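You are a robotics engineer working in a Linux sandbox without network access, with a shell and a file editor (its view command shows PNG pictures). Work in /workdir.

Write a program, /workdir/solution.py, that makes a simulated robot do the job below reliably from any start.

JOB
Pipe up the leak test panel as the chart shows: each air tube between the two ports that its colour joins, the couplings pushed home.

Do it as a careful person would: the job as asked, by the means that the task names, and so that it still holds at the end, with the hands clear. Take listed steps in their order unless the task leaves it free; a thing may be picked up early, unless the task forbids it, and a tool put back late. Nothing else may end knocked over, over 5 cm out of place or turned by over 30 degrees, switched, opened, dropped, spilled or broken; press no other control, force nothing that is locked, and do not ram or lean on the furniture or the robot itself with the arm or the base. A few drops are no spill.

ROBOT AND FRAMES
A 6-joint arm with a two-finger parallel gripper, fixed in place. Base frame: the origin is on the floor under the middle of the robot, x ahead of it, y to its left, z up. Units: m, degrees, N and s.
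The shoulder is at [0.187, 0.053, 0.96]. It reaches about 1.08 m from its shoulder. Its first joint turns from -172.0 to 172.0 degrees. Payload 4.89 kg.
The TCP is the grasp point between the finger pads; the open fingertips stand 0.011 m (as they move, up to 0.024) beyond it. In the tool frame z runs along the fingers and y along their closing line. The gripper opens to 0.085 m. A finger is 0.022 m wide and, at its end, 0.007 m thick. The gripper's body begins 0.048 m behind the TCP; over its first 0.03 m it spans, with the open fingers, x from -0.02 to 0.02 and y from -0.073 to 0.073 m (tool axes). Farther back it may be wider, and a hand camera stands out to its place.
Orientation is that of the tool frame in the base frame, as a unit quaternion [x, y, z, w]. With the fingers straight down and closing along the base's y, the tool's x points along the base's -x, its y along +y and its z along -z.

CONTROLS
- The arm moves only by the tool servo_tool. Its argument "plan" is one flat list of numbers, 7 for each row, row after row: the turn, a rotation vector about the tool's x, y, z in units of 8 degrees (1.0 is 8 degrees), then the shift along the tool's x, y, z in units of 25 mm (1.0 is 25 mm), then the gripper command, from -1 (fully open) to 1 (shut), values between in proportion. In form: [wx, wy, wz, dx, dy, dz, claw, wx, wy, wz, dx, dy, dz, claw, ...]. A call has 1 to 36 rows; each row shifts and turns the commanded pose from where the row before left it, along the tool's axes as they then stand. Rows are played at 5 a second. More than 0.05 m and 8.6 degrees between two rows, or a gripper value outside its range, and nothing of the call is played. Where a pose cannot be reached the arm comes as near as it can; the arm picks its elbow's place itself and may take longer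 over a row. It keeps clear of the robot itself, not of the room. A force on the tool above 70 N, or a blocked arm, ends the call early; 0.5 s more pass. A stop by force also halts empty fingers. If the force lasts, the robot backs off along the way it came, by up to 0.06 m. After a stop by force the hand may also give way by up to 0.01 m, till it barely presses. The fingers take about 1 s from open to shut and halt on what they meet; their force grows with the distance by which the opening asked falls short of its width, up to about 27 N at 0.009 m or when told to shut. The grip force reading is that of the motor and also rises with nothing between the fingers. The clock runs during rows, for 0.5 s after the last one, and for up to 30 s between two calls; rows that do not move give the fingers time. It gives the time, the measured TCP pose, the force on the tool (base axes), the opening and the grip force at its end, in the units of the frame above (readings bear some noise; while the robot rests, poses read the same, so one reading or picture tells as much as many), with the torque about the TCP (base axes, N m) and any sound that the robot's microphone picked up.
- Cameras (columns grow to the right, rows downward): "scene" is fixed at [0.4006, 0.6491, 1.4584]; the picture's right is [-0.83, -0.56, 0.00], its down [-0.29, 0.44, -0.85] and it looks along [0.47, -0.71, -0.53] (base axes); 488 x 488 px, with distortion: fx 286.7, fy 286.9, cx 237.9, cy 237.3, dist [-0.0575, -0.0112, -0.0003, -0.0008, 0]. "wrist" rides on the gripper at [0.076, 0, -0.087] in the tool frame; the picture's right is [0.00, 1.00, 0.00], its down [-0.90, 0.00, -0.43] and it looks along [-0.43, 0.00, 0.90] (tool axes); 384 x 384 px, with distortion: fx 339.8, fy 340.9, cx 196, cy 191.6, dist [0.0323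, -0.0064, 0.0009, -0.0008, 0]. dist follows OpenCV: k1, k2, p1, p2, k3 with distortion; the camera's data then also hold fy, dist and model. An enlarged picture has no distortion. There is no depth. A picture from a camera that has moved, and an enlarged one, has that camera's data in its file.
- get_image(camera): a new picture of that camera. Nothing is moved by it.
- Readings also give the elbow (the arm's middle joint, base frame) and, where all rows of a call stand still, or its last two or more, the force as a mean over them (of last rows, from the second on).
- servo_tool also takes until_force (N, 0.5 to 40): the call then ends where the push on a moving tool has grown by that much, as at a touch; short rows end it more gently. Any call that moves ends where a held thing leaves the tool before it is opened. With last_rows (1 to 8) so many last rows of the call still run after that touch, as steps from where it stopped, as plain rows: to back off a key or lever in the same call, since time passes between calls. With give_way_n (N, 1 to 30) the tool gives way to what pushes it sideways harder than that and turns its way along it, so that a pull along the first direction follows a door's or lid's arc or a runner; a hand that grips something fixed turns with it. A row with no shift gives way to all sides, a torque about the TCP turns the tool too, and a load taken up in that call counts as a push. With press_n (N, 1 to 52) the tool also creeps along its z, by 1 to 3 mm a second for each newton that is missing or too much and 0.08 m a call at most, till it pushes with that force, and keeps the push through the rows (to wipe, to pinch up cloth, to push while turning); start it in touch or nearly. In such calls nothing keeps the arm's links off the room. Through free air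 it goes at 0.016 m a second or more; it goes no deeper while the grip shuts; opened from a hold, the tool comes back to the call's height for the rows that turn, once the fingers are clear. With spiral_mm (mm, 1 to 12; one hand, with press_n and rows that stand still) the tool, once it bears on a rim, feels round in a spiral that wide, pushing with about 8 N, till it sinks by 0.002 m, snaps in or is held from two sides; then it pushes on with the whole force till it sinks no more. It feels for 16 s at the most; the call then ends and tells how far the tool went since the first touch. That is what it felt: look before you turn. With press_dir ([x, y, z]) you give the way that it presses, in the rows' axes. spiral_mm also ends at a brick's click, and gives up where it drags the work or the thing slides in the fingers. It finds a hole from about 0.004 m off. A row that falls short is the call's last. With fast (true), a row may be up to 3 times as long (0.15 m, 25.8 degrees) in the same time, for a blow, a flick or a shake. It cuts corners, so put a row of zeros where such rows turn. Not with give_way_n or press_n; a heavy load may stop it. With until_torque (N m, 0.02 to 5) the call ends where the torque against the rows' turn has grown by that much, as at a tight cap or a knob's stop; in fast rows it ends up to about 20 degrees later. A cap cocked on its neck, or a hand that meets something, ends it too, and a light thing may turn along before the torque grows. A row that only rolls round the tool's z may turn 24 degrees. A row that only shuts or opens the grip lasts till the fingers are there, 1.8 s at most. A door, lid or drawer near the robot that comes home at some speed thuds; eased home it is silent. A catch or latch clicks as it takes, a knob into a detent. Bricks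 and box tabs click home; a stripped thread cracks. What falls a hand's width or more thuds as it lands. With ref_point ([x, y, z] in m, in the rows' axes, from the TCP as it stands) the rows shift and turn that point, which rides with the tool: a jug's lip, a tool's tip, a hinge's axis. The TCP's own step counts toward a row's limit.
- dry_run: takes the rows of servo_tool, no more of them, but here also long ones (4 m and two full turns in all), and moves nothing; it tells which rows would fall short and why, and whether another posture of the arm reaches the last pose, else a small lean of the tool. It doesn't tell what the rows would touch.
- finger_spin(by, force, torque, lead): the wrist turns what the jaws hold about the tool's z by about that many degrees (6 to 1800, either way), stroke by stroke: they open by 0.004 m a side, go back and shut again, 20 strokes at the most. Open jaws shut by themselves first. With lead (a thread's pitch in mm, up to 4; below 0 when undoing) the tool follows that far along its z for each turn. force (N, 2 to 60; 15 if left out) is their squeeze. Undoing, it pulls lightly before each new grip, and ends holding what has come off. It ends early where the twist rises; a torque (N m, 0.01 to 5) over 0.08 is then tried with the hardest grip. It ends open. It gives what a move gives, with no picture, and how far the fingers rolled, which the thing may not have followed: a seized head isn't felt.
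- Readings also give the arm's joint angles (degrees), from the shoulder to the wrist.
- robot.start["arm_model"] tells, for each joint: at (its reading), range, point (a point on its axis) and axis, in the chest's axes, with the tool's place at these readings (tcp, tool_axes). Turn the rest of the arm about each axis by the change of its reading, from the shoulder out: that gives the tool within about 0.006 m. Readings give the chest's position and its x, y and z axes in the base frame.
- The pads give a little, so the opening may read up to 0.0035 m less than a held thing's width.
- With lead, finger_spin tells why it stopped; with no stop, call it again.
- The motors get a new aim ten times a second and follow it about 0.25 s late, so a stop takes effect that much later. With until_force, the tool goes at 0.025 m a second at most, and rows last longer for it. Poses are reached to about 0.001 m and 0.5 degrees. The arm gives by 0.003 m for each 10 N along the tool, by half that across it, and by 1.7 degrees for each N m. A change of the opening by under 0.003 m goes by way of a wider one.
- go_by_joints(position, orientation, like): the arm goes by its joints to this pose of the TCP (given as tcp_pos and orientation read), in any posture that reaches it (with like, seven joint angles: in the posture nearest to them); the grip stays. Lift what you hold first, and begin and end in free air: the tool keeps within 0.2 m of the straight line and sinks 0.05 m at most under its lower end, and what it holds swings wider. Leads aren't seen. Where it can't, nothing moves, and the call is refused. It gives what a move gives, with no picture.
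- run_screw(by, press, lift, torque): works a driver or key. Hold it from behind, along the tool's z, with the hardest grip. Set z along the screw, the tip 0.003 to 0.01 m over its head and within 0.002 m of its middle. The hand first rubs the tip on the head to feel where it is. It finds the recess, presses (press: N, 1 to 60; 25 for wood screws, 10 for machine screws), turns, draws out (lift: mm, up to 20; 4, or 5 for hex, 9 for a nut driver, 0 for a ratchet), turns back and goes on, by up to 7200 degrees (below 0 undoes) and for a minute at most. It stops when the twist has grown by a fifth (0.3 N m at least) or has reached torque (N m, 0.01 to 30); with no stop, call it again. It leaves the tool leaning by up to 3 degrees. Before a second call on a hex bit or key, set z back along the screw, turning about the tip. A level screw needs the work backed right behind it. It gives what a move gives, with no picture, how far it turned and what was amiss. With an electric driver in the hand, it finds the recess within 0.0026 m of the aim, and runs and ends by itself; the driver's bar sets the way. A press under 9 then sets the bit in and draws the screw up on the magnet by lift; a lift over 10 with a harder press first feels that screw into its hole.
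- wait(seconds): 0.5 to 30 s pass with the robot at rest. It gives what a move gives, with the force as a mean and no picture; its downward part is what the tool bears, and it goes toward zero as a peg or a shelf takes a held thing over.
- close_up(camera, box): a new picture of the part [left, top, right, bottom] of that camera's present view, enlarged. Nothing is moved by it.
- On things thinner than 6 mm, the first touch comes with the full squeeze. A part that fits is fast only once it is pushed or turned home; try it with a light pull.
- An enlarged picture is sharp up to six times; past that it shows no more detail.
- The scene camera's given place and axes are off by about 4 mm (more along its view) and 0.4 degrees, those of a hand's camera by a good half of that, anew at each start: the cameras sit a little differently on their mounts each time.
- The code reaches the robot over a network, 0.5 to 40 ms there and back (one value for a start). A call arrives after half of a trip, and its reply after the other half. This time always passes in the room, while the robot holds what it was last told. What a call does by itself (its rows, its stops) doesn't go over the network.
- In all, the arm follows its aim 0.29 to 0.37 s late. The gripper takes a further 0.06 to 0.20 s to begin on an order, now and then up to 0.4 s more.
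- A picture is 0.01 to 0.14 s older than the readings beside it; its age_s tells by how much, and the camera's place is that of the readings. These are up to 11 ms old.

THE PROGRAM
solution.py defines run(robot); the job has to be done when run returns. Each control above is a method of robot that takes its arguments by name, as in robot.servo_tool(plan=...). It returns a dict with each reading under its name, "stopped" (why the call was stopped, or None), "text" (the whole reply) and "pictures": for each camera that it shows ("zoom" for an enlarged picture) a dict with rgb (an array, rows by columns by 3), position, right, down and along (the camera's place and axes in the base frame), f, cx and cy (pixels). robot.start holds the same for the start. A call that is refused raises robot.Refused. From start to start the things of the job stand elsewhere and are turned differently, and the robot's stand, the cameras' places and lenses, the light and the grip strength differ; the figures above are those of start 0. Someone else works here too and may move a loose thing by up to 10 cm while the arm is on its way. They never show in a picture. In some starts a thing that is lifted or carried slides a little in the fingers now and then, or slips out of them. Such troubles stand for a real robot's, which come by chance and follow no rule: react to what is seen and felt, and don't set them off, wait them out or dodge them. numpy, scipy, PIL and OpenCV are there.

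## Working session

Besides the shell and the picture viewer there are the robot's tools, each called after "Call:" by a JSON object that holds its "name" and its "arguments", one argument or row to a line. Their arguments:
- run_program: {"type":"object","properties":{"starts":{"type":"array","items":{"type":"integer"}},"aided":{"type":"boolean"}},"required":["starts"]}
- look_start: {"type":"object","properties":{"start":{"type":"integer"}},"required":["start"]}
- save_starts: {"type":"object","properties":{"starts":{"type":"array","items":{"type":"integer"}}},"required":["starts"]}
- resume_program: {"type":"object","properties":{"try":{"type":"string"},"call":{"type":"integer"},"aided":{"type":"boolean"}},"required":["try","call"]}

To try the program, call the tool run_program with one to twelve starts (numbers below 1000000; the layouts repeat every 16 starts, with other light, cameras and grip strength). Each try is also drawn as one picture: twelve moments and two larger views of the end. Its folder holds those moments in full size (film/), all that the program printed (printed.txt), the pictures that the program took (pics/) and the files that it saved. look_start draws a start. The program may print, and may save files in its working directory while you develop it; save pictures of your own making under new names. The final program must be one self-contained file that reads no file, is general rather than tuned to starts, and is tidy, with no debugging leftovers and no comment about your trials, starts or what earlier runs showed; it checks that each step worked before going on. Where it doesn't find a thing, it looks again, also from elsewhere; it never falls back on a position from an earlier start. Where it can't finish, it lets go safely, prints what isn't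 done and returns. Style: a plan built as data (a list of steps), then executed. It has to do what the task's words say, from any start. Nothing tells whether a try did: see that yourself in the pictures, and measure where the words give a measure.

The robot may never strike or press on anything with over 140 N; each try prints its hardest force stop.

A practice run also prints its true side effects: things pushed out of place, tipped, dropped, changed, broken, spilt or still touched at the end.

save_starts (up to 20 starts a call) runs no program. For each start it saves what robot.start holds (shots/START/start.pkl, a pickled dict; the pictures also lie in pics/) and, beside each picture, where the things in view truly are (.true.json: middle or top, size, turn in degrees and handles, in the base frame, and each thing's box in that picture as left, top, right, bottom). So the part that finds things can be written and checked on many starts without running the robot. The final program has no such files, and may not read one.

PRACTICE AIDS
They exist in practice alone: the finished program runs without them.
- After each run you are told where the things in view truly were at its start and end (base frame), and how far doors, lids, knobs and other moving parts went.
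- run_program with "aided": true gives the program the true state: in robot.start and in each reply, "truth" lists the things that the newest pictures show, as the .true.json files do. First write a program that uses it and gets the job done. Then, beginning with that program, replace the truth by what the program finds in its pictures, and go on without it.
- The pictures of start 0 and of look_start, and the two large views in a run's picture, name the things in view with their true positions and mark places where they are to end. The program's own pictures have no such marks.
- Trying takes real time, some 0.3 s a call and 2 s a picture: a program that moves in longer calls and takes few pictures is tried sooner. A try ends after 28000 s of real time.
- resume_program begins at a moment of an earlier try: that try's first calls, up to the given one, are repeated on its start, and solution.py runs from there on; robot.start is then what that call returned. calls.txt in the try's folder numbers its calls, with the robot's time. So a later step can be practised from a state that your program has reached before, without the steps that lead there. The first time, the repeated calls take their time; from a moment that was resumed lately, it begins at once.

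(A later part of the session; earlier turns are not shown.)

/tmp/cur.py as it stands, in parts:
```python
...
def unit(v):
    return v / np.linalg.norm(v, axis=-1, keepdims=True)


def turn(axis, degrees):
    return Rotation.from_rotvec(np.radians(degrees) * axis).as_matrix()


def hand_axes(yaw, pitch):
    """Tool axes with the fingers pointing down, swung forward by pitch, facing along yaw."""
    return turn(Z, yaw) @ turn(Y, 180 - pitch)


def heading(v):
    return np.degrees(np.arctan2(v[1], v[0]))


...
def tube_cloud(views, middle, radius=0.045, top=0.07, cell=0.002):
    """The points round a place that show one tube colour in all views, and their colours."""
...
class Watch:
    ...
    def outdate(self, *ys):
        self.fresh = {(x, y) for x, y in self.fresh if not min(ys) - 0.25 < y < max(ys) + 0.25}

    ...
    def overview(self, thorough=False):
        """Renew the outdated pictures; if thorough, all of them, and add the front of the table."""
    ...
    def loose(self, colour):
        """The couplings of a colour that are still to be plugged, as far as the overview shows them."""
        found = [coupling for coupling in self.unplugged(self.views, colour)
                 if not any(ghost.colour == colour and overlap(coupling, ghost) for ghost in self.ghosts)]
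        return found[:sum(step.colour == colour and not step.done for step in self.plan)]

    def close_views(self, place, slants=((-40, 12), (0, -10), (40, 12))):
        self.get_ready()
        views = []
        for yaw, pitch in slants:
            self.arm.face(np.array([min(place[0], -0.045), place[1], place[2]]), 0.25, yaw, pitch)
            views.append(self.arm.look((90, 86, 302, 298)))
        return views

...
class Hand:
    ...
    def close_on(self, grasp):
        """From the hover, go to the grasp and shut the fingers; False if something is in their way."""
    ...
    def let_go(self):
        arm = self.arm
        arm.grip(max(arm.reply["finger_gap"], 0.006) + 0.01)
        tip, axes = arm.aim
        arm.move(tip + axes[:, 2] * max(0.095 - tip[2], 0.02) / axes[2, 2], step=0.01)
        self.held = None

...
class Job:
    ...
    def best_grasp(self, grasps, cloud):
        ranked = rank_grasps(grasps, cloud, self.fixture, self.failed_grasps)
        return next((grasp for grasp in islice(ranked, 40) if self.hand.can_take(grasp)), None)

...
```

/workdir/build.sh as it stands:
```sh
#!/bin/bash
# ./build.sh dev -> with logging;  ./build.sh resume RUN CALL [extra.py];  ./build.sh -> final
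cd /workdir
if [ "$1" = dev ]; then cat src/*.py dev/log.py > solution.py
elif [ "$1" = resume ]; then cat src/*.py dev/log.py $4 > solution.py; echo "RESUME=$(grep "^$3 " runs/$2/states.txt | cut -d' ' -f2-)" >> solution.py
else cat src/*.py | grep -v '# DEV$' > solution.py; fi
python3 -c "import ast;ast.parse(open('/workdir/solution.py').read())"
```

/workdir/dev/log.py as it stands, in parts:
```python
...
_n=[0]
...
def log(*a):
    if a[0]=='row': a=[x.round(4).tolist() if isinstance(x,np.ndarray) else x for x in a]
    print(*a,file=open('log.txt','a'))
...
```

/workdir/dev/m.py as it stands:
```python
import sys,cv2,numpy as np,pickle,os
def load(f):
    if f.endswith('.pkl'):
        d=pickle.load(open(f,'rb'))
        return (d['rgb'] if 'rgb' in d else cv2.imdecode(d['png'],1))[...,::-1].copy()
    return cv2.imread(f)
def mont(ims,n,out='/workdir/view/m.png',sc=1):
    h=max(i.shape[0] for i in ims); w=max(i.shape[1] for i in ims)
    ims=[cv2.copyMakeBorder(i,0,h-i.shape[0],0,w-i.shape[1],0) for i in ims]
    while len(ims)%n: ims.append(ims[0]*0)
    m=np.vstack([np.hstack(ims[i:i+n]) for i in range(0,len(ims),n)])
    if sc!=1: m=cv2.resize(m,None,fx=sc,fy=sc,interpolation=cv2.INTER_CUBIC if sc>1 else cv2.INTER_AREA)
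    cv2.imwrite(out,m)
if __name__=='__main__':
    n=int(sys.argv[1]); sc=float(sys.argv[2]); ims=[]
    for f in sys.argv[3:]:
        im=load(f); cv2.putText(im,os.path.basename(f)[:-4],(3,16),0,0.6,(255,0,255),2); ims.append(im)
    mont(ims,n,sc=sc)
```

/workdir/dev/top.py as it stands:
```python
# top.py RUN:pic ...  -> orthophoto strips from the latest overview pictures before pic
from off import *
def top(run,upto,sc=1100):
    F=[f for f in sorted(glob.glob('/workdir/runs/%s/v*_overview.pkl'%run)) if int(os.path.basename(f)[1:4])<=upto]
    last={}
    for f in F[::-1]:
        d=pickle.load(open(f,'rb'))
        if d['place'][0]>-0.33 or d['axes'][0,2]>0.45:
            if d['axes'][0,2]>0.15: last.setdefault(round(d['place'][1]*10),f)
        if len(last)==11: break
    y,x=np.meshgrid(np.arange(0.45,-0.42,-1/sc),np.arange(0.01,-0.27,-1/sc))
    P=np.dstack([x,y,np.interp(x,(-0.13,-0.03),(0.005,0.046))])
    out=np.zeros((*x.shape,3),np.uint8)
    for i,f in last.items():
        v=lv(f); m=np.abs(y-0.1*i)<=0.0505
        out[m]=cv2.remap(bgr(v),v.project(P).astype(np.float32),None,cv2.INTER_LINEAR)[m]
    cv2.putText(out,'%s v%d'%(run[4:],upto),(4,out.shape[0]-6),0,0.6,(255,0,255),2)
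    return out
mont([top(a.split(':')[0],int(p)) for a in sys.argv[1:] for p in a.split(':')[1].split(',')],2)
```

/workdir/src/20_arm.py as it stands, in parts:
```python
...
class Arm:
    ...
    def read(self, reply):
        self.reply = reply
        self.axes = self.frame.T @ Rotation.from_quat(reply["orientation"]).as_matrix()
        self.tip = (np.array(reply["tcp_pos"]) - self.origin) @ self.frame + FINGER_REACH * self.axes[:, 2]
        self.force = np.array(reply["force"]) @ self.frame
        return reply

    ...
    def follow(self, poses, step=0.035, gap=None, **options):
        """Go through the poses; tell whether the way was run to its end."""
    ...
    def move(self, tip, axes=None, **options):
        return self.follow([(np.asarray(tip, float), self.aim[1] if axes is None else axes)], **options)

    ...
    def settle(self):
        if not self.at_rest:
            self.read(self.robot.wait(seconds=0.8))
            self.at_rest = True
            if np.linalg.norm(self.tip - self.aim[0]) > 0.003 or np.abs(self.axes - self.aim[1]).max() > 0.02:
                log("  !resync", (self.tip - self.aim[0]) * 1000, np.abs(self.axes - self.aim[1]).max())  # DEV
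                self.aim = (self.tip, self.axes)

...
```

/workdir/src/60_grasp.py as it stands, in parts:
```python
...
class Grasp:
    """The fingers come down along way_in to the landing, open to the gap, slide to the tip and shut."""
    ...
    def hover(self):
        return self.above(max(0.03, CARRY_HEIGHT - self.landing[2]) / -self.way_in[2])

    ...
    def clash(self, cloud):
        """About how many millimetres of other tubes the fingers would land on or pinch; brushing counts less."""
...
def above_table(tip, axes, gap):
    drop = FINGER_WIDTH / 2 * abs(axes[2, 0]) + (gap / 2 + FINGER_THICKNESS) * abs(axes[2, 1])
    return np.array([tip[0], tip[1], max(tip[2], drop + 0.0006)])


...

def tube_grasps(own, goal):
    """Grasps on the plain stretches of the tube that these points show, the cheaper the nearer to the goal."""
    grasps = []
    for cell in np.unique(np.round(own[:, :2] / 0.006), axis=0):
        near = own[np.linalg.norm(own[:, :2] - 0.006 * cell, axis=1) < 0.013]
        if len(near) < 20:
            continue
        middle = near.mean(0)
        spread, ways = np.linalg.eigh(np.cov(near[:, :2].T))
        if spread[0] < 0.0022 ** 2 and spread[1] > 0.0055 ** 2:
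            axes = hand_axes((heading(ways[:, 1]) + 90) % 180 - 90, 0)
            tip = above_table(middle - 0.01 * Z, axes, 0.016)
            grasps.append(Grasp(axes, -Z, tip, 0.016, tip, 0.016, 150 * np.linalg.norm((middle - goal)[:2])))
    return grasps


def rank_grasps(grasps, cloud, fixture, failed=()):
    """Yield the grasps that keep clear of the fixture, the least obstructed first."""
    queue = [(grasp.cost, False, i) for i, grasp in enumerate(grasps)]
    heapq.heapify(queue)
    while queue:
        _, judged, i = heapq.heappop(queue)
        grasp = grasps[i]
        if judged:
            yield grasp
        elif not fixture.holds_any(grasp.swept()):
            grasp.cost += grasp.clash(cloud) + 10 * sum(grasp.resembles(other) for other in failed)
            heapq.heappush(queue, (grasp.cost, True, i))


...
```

View /workdir/view/m.png

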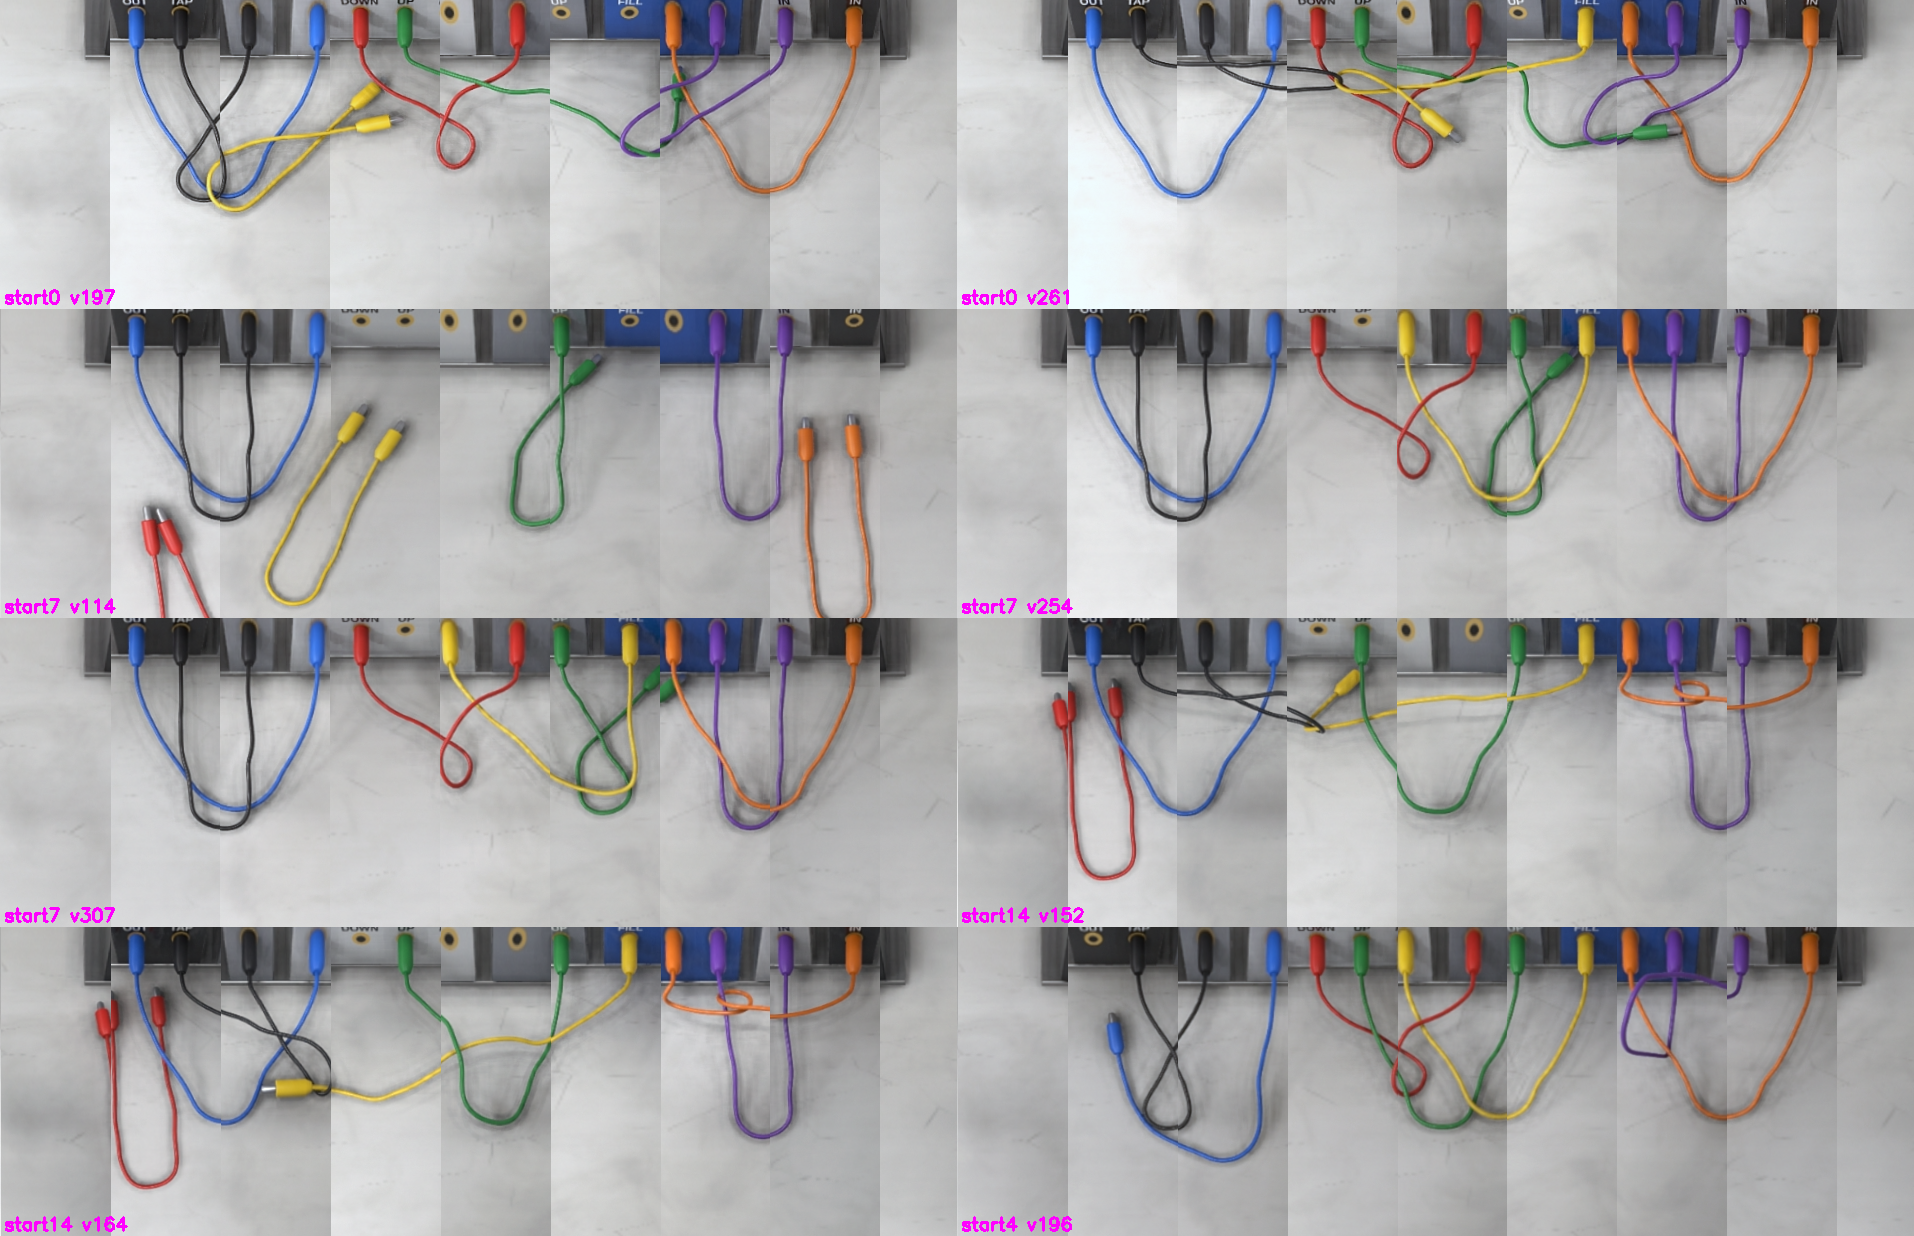

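```bash
cd /workdir/dev; grep -h 'STEP black' ../runs/011_start{0,14}/log.txt; grep -h 'STEP green' ../runs/011_start14/log.txt; python3 top.py 011_start0:$(grep -h 'STEP black' ../runs/011_start0/log.txt | awk '{printf $7","}')127,152 011_start14:$(grep -h 'STEP black' ../runs/011_start14/log.txt | awk '{printf $7","}')118 011_start0:29
```

```text
STEP black 0.224 t 615.1 pic 102 call 427
STEP black 0.286 t 696.3 pic 114 call 481
STEP black 0.224 t 616.1 pic 93 call 385
STEP black 0.286 t 716.7 pic 105 call 442
STEP green 0.082 t 819.2 pic 118 call 499
STEP green -0.06 t 908.7 pic 130 call 554
```

View /workdir/view/m.png

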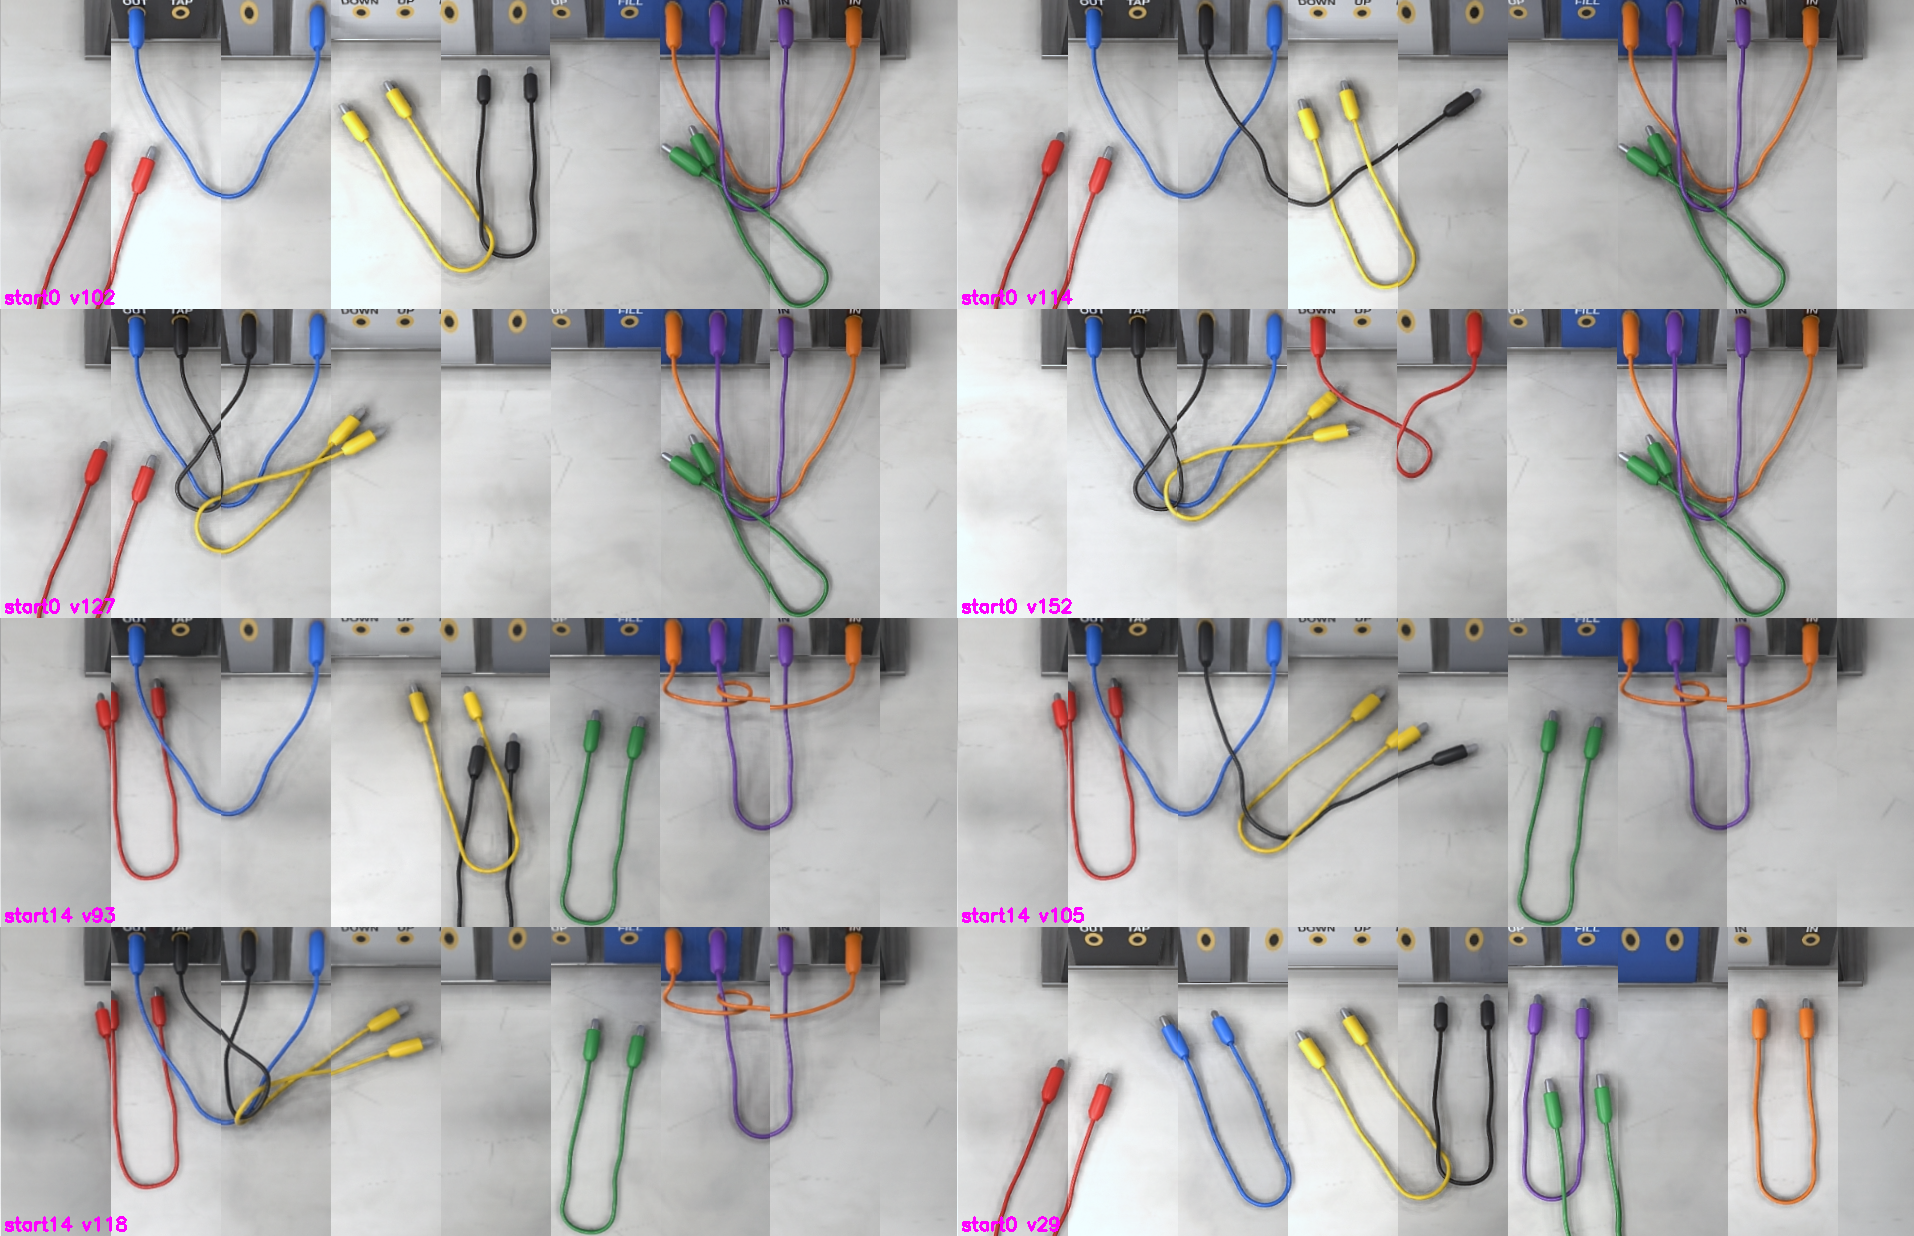

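```bash
cd /workdir; grep -h '^hold' runs/011_start*/log.txt | sed 's/[][]/ /g' | awk '{ if ($9=="TRUE" && ($8>2.5||$8<-3||$13>93||$13<88)) print }' | sed -E 's/ +/ /g'; ls runs/011_start4/v1[2-8]*hold* runs/011_start6/v06*hold*; python3 dev/m.py 6 0.8 runs/011_start4/v1{28,39,79}_check_hold.pkl runs/011_start6/v066_check_hold.pkl runs/011_start6/v101_check_hold.pkl $(ls runs/011_start7/v*close_views.pkl | tail -4 | head -1)
```

```text
hold 0.61 -2 0.0 -4.7 0.1 -0. 0.8 TRUE -3.3 0.5 1.8 97
hold 0.4 6 0.0 2.8 -0.1 -0. 8.9 TRUE 2.3 0.2 0.9 90
hold 0.68 0 0.0 -1.8 0.8 0. -4.6 TRUE -1.5 -0.2 2.4 88
hold 0.61 -6 -12.0 -5.4 0.8 0.1 -3.9 TRUE -5.5 0.1 3.6 90
hold 0.44 0 -12.0 0.6 0.4 0.1 6.6 TRUE 0.1 0.5 2.9 90
hold 0.83 -2 0.0 1.4 0.6 -0. 1.1 TRUE -0.7 1. -0.3 94
hold 0.49 2 0.0 -2.3 0.5 -0. -3.5 TRUE -1.7 1. 1.1 90
hold 0.64 0 -12.0 2. 0.5 0.4 9.2 TRUE 1.7 0.9 3. 91
hold 0.38 8 0.0 -0.1 -0.3 -0. 0.6 TRUE -0.7 -0.4 1.1 94
runs/011_start4/v129_check_hold.pkl
runs/011_start4/v140_check_hold.pkl
runs/011_start4/v150_check_hold.pkl
runs/011_start4/v160_check_hold.pkl
runs/011_start4/v180_check_hold.pkl
runs/011_start6/v067_check_hold.pklTraceback (most recent call last):
  File "/workdir/dev/m.py", line 17, in <module>
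    im=load(f); cv2.putText(im,os.path.basename(f)[:-4],(3,16),0,0.6,(255,0,255),2); ims.append(im)
  File "/workdir/dev/m.py", line 4, in load
    d=pickle.load(open(f,'rb'))
                  ~~~~^^^^^^^^
FileNotFoundError: [Errno 2] No such file or directory: 'runs/011_start4/v128_check_hold.pkl'
```

View /workdir/view/m.png

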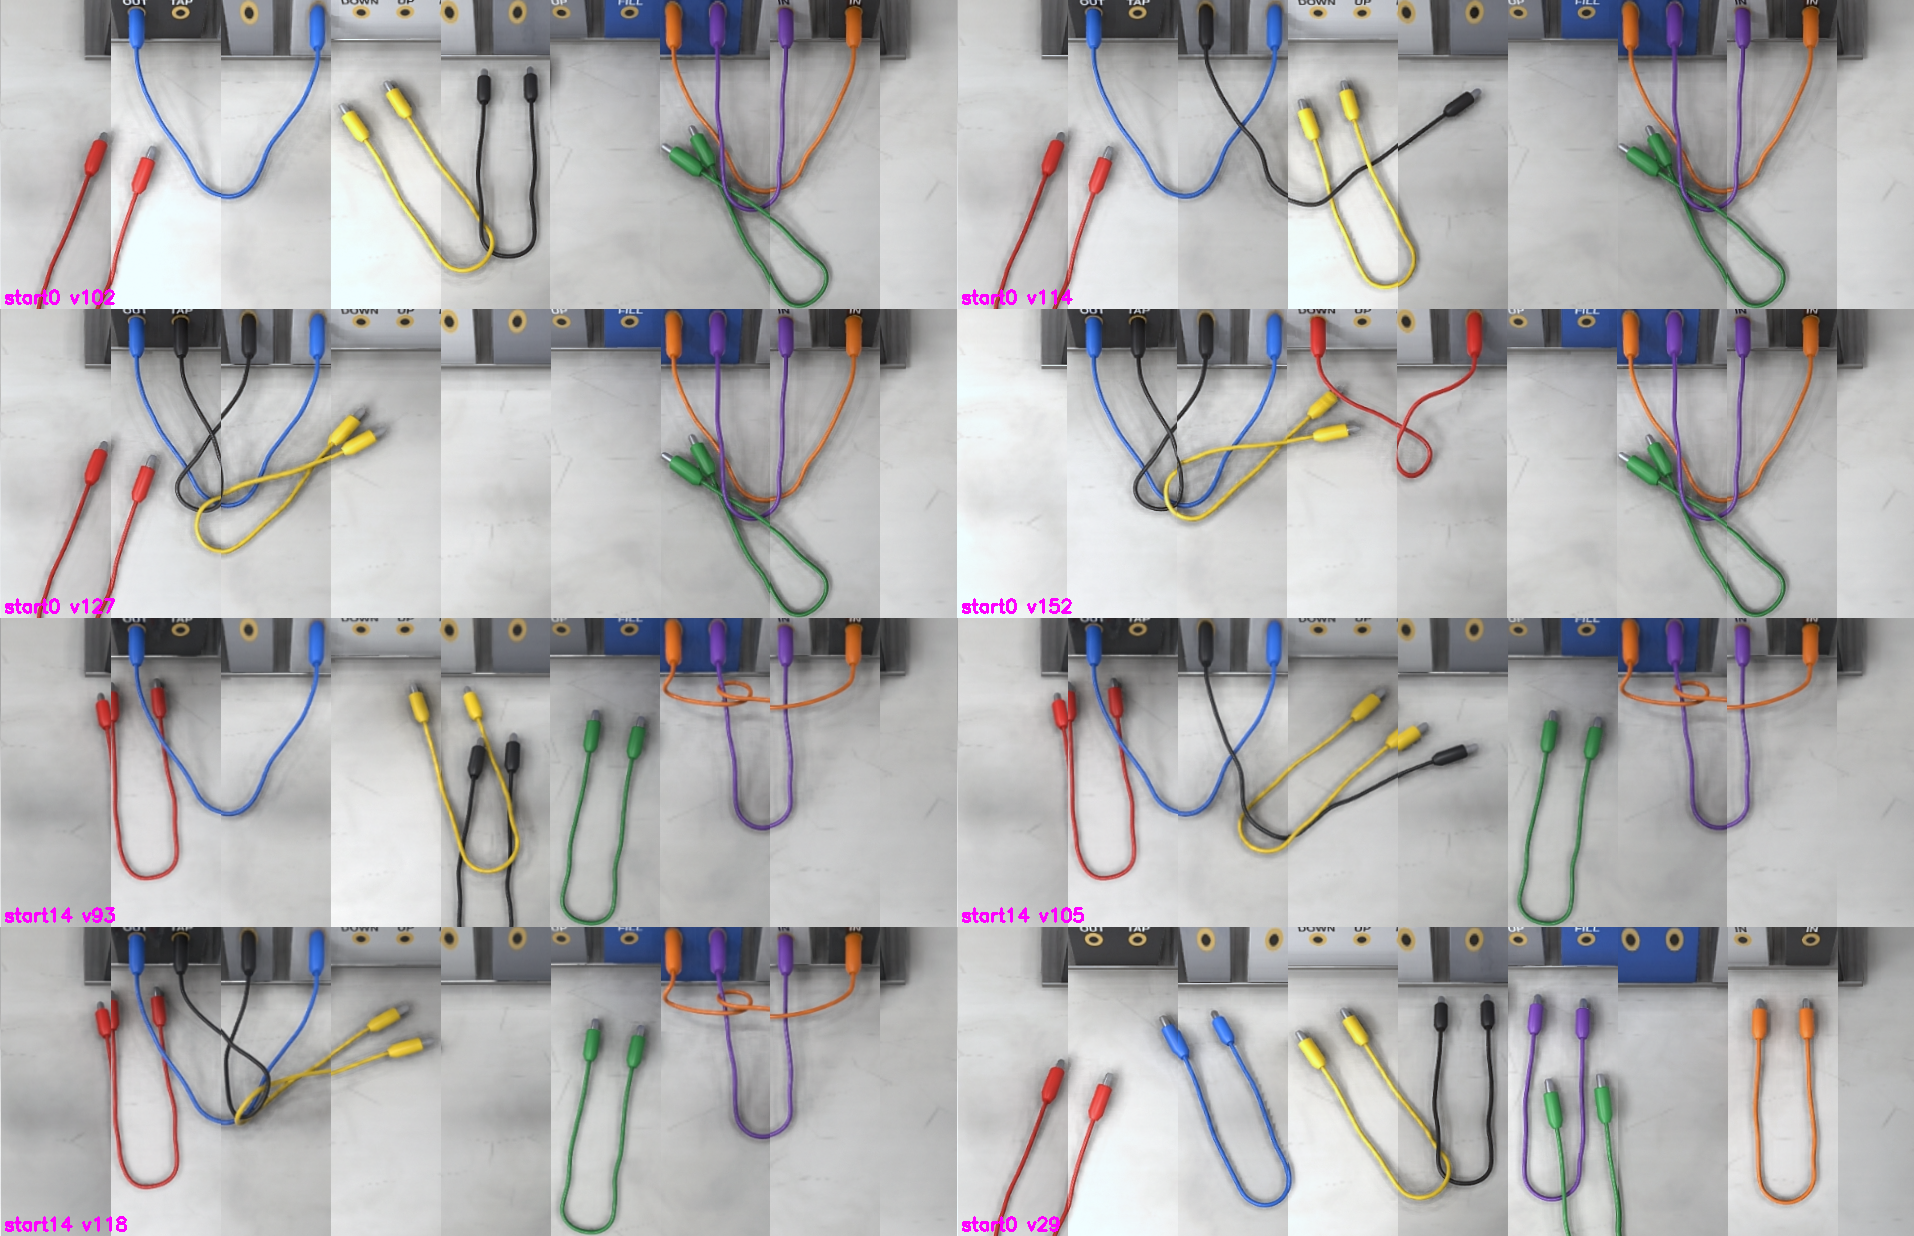

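```bash
cd /workdir; python3 - <<'E'
def sub(f,a,b):
    s=open(f).read(); assert s.count(a)==1,(f,a,s.count(a)); open(f,'w').write(s.replace(a,b))
s=open('src/60_grasp.py').read()
a=s.index('def tube_grasps'); b=s.index('def rank_grasps')
s=s[:a]+'''def tube_grasps(own, goal):
    """Grasps on the plain stretches of the tube that these points show, the cheaper the nearer to the goal."""
    grasps = []
    for point in own[np.unique(np.round(own / (0.005, 0.005, 0.02)), axis=0, return_index=True)[1]]:
        near = own[np.linalg.norm(own - point, axis=1) < 0.013]
        if len(near) < 20:
            continue
        middle = near.mean(0)
        spread, ways = np.linalg.eigh(np.cov(near[:, :2].T))
        if spread[0] > 0.0022 ** 2 or spread[1] < 0.005 ** 2:
            continue
        yaw = (heading(ways[:, 1]) + 90) % 180 - 90
        _, side, up = ((own - middle) @ turn(Z, yaw)).T
        rest = own[(np.abs(side) > 0.006) | (np.abs(up) > 0.012)]
        for pitch in (0, 25) if middle[2] > 0.012 else (0,):
            axes = hand_axes(yaw, pitch)
            tip = above_table(middle - 0.01 * Z, axes, 0.018)
            grasp = Grasp(axes, -Z, tip, 0.018, tip, 0.018, 0.05 * pitch + 200 * np.linalg.norm((middle - goal)[:2]))
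            grasp.cost += grasp.clash(rest)
            grasps.append(grasp)
    return grasps


'''+s[b:]
open('src/60_grasp.py','w').write(s)
sub('src/20_arm.py','> 0.003 or np.abs(self.axes - self.aim[1]).max() > 0.02','> 0.009 or np.abs(self.axes - self.aim[1]).max() > 0.025')
E
cat > dev/x_relay.py <<'E'
def experiment(job):
    arm,W,H=job.arm,job.watch,job.hand
    def snap(n):
        r=arm.robot.get_image(camera='scene')['pictures']['scene']
        p=arm.origin+arm.frame@(arm.tip*(1,1,0)+0.12*Z)-np.array(r['position'])
        u=r['cx']+r['f']*(p@r['right'])/(p@r['along']); v=r['cy']+r['f']*(p@r['down'])/(p@r['along']); h=int(0.19*r['f']/(p@r['along']))
        z=arm.robot.close_up(camera='scene',box=[int(u-h),int(v-h),int(u+h),int(v+h)])['pictures']['zoom']
        cv2.imwrite('x%s.png'%n,np.asarray(z['rgb'])[...,::-1])
    for colour,dest in ((6,(-0.085,0.245)),(0,(-0.11,0.125)),(3,(-0.09,-0.06))):
        W.outdate(-1,1); W.overview(); log('note overview',_n[0])
        ends=W.loose(colour)
        if len(ends)<2: continue
        mid=np.mean([e.middle for e in ends],0)
        goal=mid-0.172*unit(ends[0].axis+ends[1].axis); goal[2]=0.003
        views=W.close_views(goal)
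        cloud,colours=tube_cloud(views,goal,radius=0.08)
        own=cloud[colours==colour]
        if not len(own): continue
        goal=own[np.argmax(np.min([np.linalg.norm(own-e.middle,axis=1) for e in ends],0))]
        g=job.best_grasp(tube_grasps(own,goal),cloud[colours!=colour])
        log('note',colour,goal*1000,g and (g.tip*1000,g.cost,heading(-g.axes[:,0])))
        if not g: continue
        H.hover(g); H.close_on(g)
        L=0.20
        top=np.array([min(mid[0]-0.03,-0.12),mid[1],L+0.07])
        ok=arm.move(top,step=0.005,until_force=4); snap('%d_a'%colour)
        axes=hand_axes(90*np.sign(heading(-g.axes[:,0])),0)
        ok2=arm.move((dest[0]+0.02,dest[1],L+0.07),axes,step=0.005,until_force=4); snap('%d_b'%colour)
        ok3=arm.follow([(np.array([dest[0]+0.02,dest[1],L+0.015]),axes),(np.array([dest[0]-L,dest[1],0.012]),axes)],step=0.005,until_force=4)
        log('note',ok,ok2,ok3,arm.reply['finger_gap'])
        H.let_go()
    W.outdate(-1,1); W.overview(); log('note overview',_n[0])
E
grep CP runs/011_start0/log.txt | head -9 | tr '\n' ' '; grep CP runs/011_start14/log.txt | head -8 | tr '\n' ' '; ./build.sh resume 011_start0 411 dev/x_relay.py
```

```text
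CP 52 CP 117 CP 155 CP 205 CP 255 CP 311 CP 362 CP 411 CP 459 CP 52 CP 118 CP 169 CP 218 CP 266 CP 317 CP 369 CP 420 
```

```bash
cd /workdir; wc -l src/*.py; cat dev/x_relay.py; cat build.sh
```

```text
   71 src/00_head.py
  105 src/10_view.py
  113 src/20_arm.py
  149 src/30_panel.py
   48 src/40_chart.py
  209 src/50_coupling.py
  186 src/60_grasp.py
   53 src/65_plan.py
  454 src/70_job.py
 1388 total
def experiment(job):
    arm,W,H=job.arm,job.watch,job.hand
    def snap(n):
        r=arm.robot.get_image(camera='scene')['pictures']['scene']
        p=arm.origin+arm.frame@(arm.tip*(1,1,0)+0.12*Z)-np.array(r['position'])
        u=r['cx']+r['f']*(p@r['right'])/(p@r['along']); v=r['cy']+r['f']*(p@r['down'])/(p@r['along']); h=int(0.19*r['f']/(p@r['along']))
        z=arm.robot.close_up(camera='scene',box=[int(u-h),int(v-h),int(u+h),int(v+h)])['pictures']['zoom']
        cv2.imwrite('x%s.png'%n,np.asarray(z['rgb'])[...,::-1])
    for colour,dest in ((6,(-0.085,0.245)),(0,(-0.11,0.125)),(3,(-0.09,-0.06))):
        W.outdate(-1,1); W.overview(); log('note overview',_n[0])
        ends=W.loose(colour)
        if len(ends)<2: continue
        mid=np.mean([e.middle for e in ends],0)
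        goal=mid-0.172*unit(ends[0].axis+ends[1].axis); goal[2]=0.003
        views=W.close_views(goal)
        cloud,colours=tube_cloud(views,goal,radius=0.08)
        own=cloud[colours==colour]
        if not len(own): continue
        goal=own[np.argmax(np.min([np.linalg.norm(own-e.middle,axis=1) for e in ends],0))]
        g=job.best_grasp(tube_grasps(own,goal),cloud[colours!=colour])
        log('note',colour,goal*1000,g and (g.tip*1000,g.cost,heading(-g.axes[:,0])))
        if not g: continue
        H.hover(g); H.close_on(g)
        L=0.20
        top=np.array([min(mid[0]-0.03,-0.12),mid[1],L+0.07])
        ok=arm.move(top,step=0.005,until_force=4); snap('%d_a'%colour)
        axes=hand_axes(90*np.sign(heading(-g.axes[:,0])),0)
        ok2=arm.move((dest[0]+0.02,dest[1],L+0.07),axes,step=0.005,until_force=4); snap('%d_b'%colour)
        ok3=arm.follow([(np.array([dest[0]+0.02,dest[1],L+0.015]),axes),(np.array([dest[0]-L,dest[1],0.012]),axes)],step=0.005,until_force=4)
        log('note',ok,ok2,ok3,arm.reply['finger_gap'])
        H.let_go()
    W.outdate(-1,1); W.overview(); log('note overview',_n[0])
#!/bin/bash
# ./build.sh dev -> with logging;  ./build.sh resume RUN CALL [extra.py];  ./build.sh -> final
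cd /workdir
if [ "$1" = dev ]; then cat src/*.py dev/log.py > solution.py
elif [ "$1" = resume ]; then cat src/*.py dev/log.py $4 > solution.py; echo "RESUME=$(grep "^$3 " runs/$2/states.txt | cut -d' ' -f2-)" >> solution.py
else cat src/*.py | grep -v '# DEV$' > solution.py; fi
python3 -c "import ast;ast.parse(open('/workdir/solution.py').read())"
```

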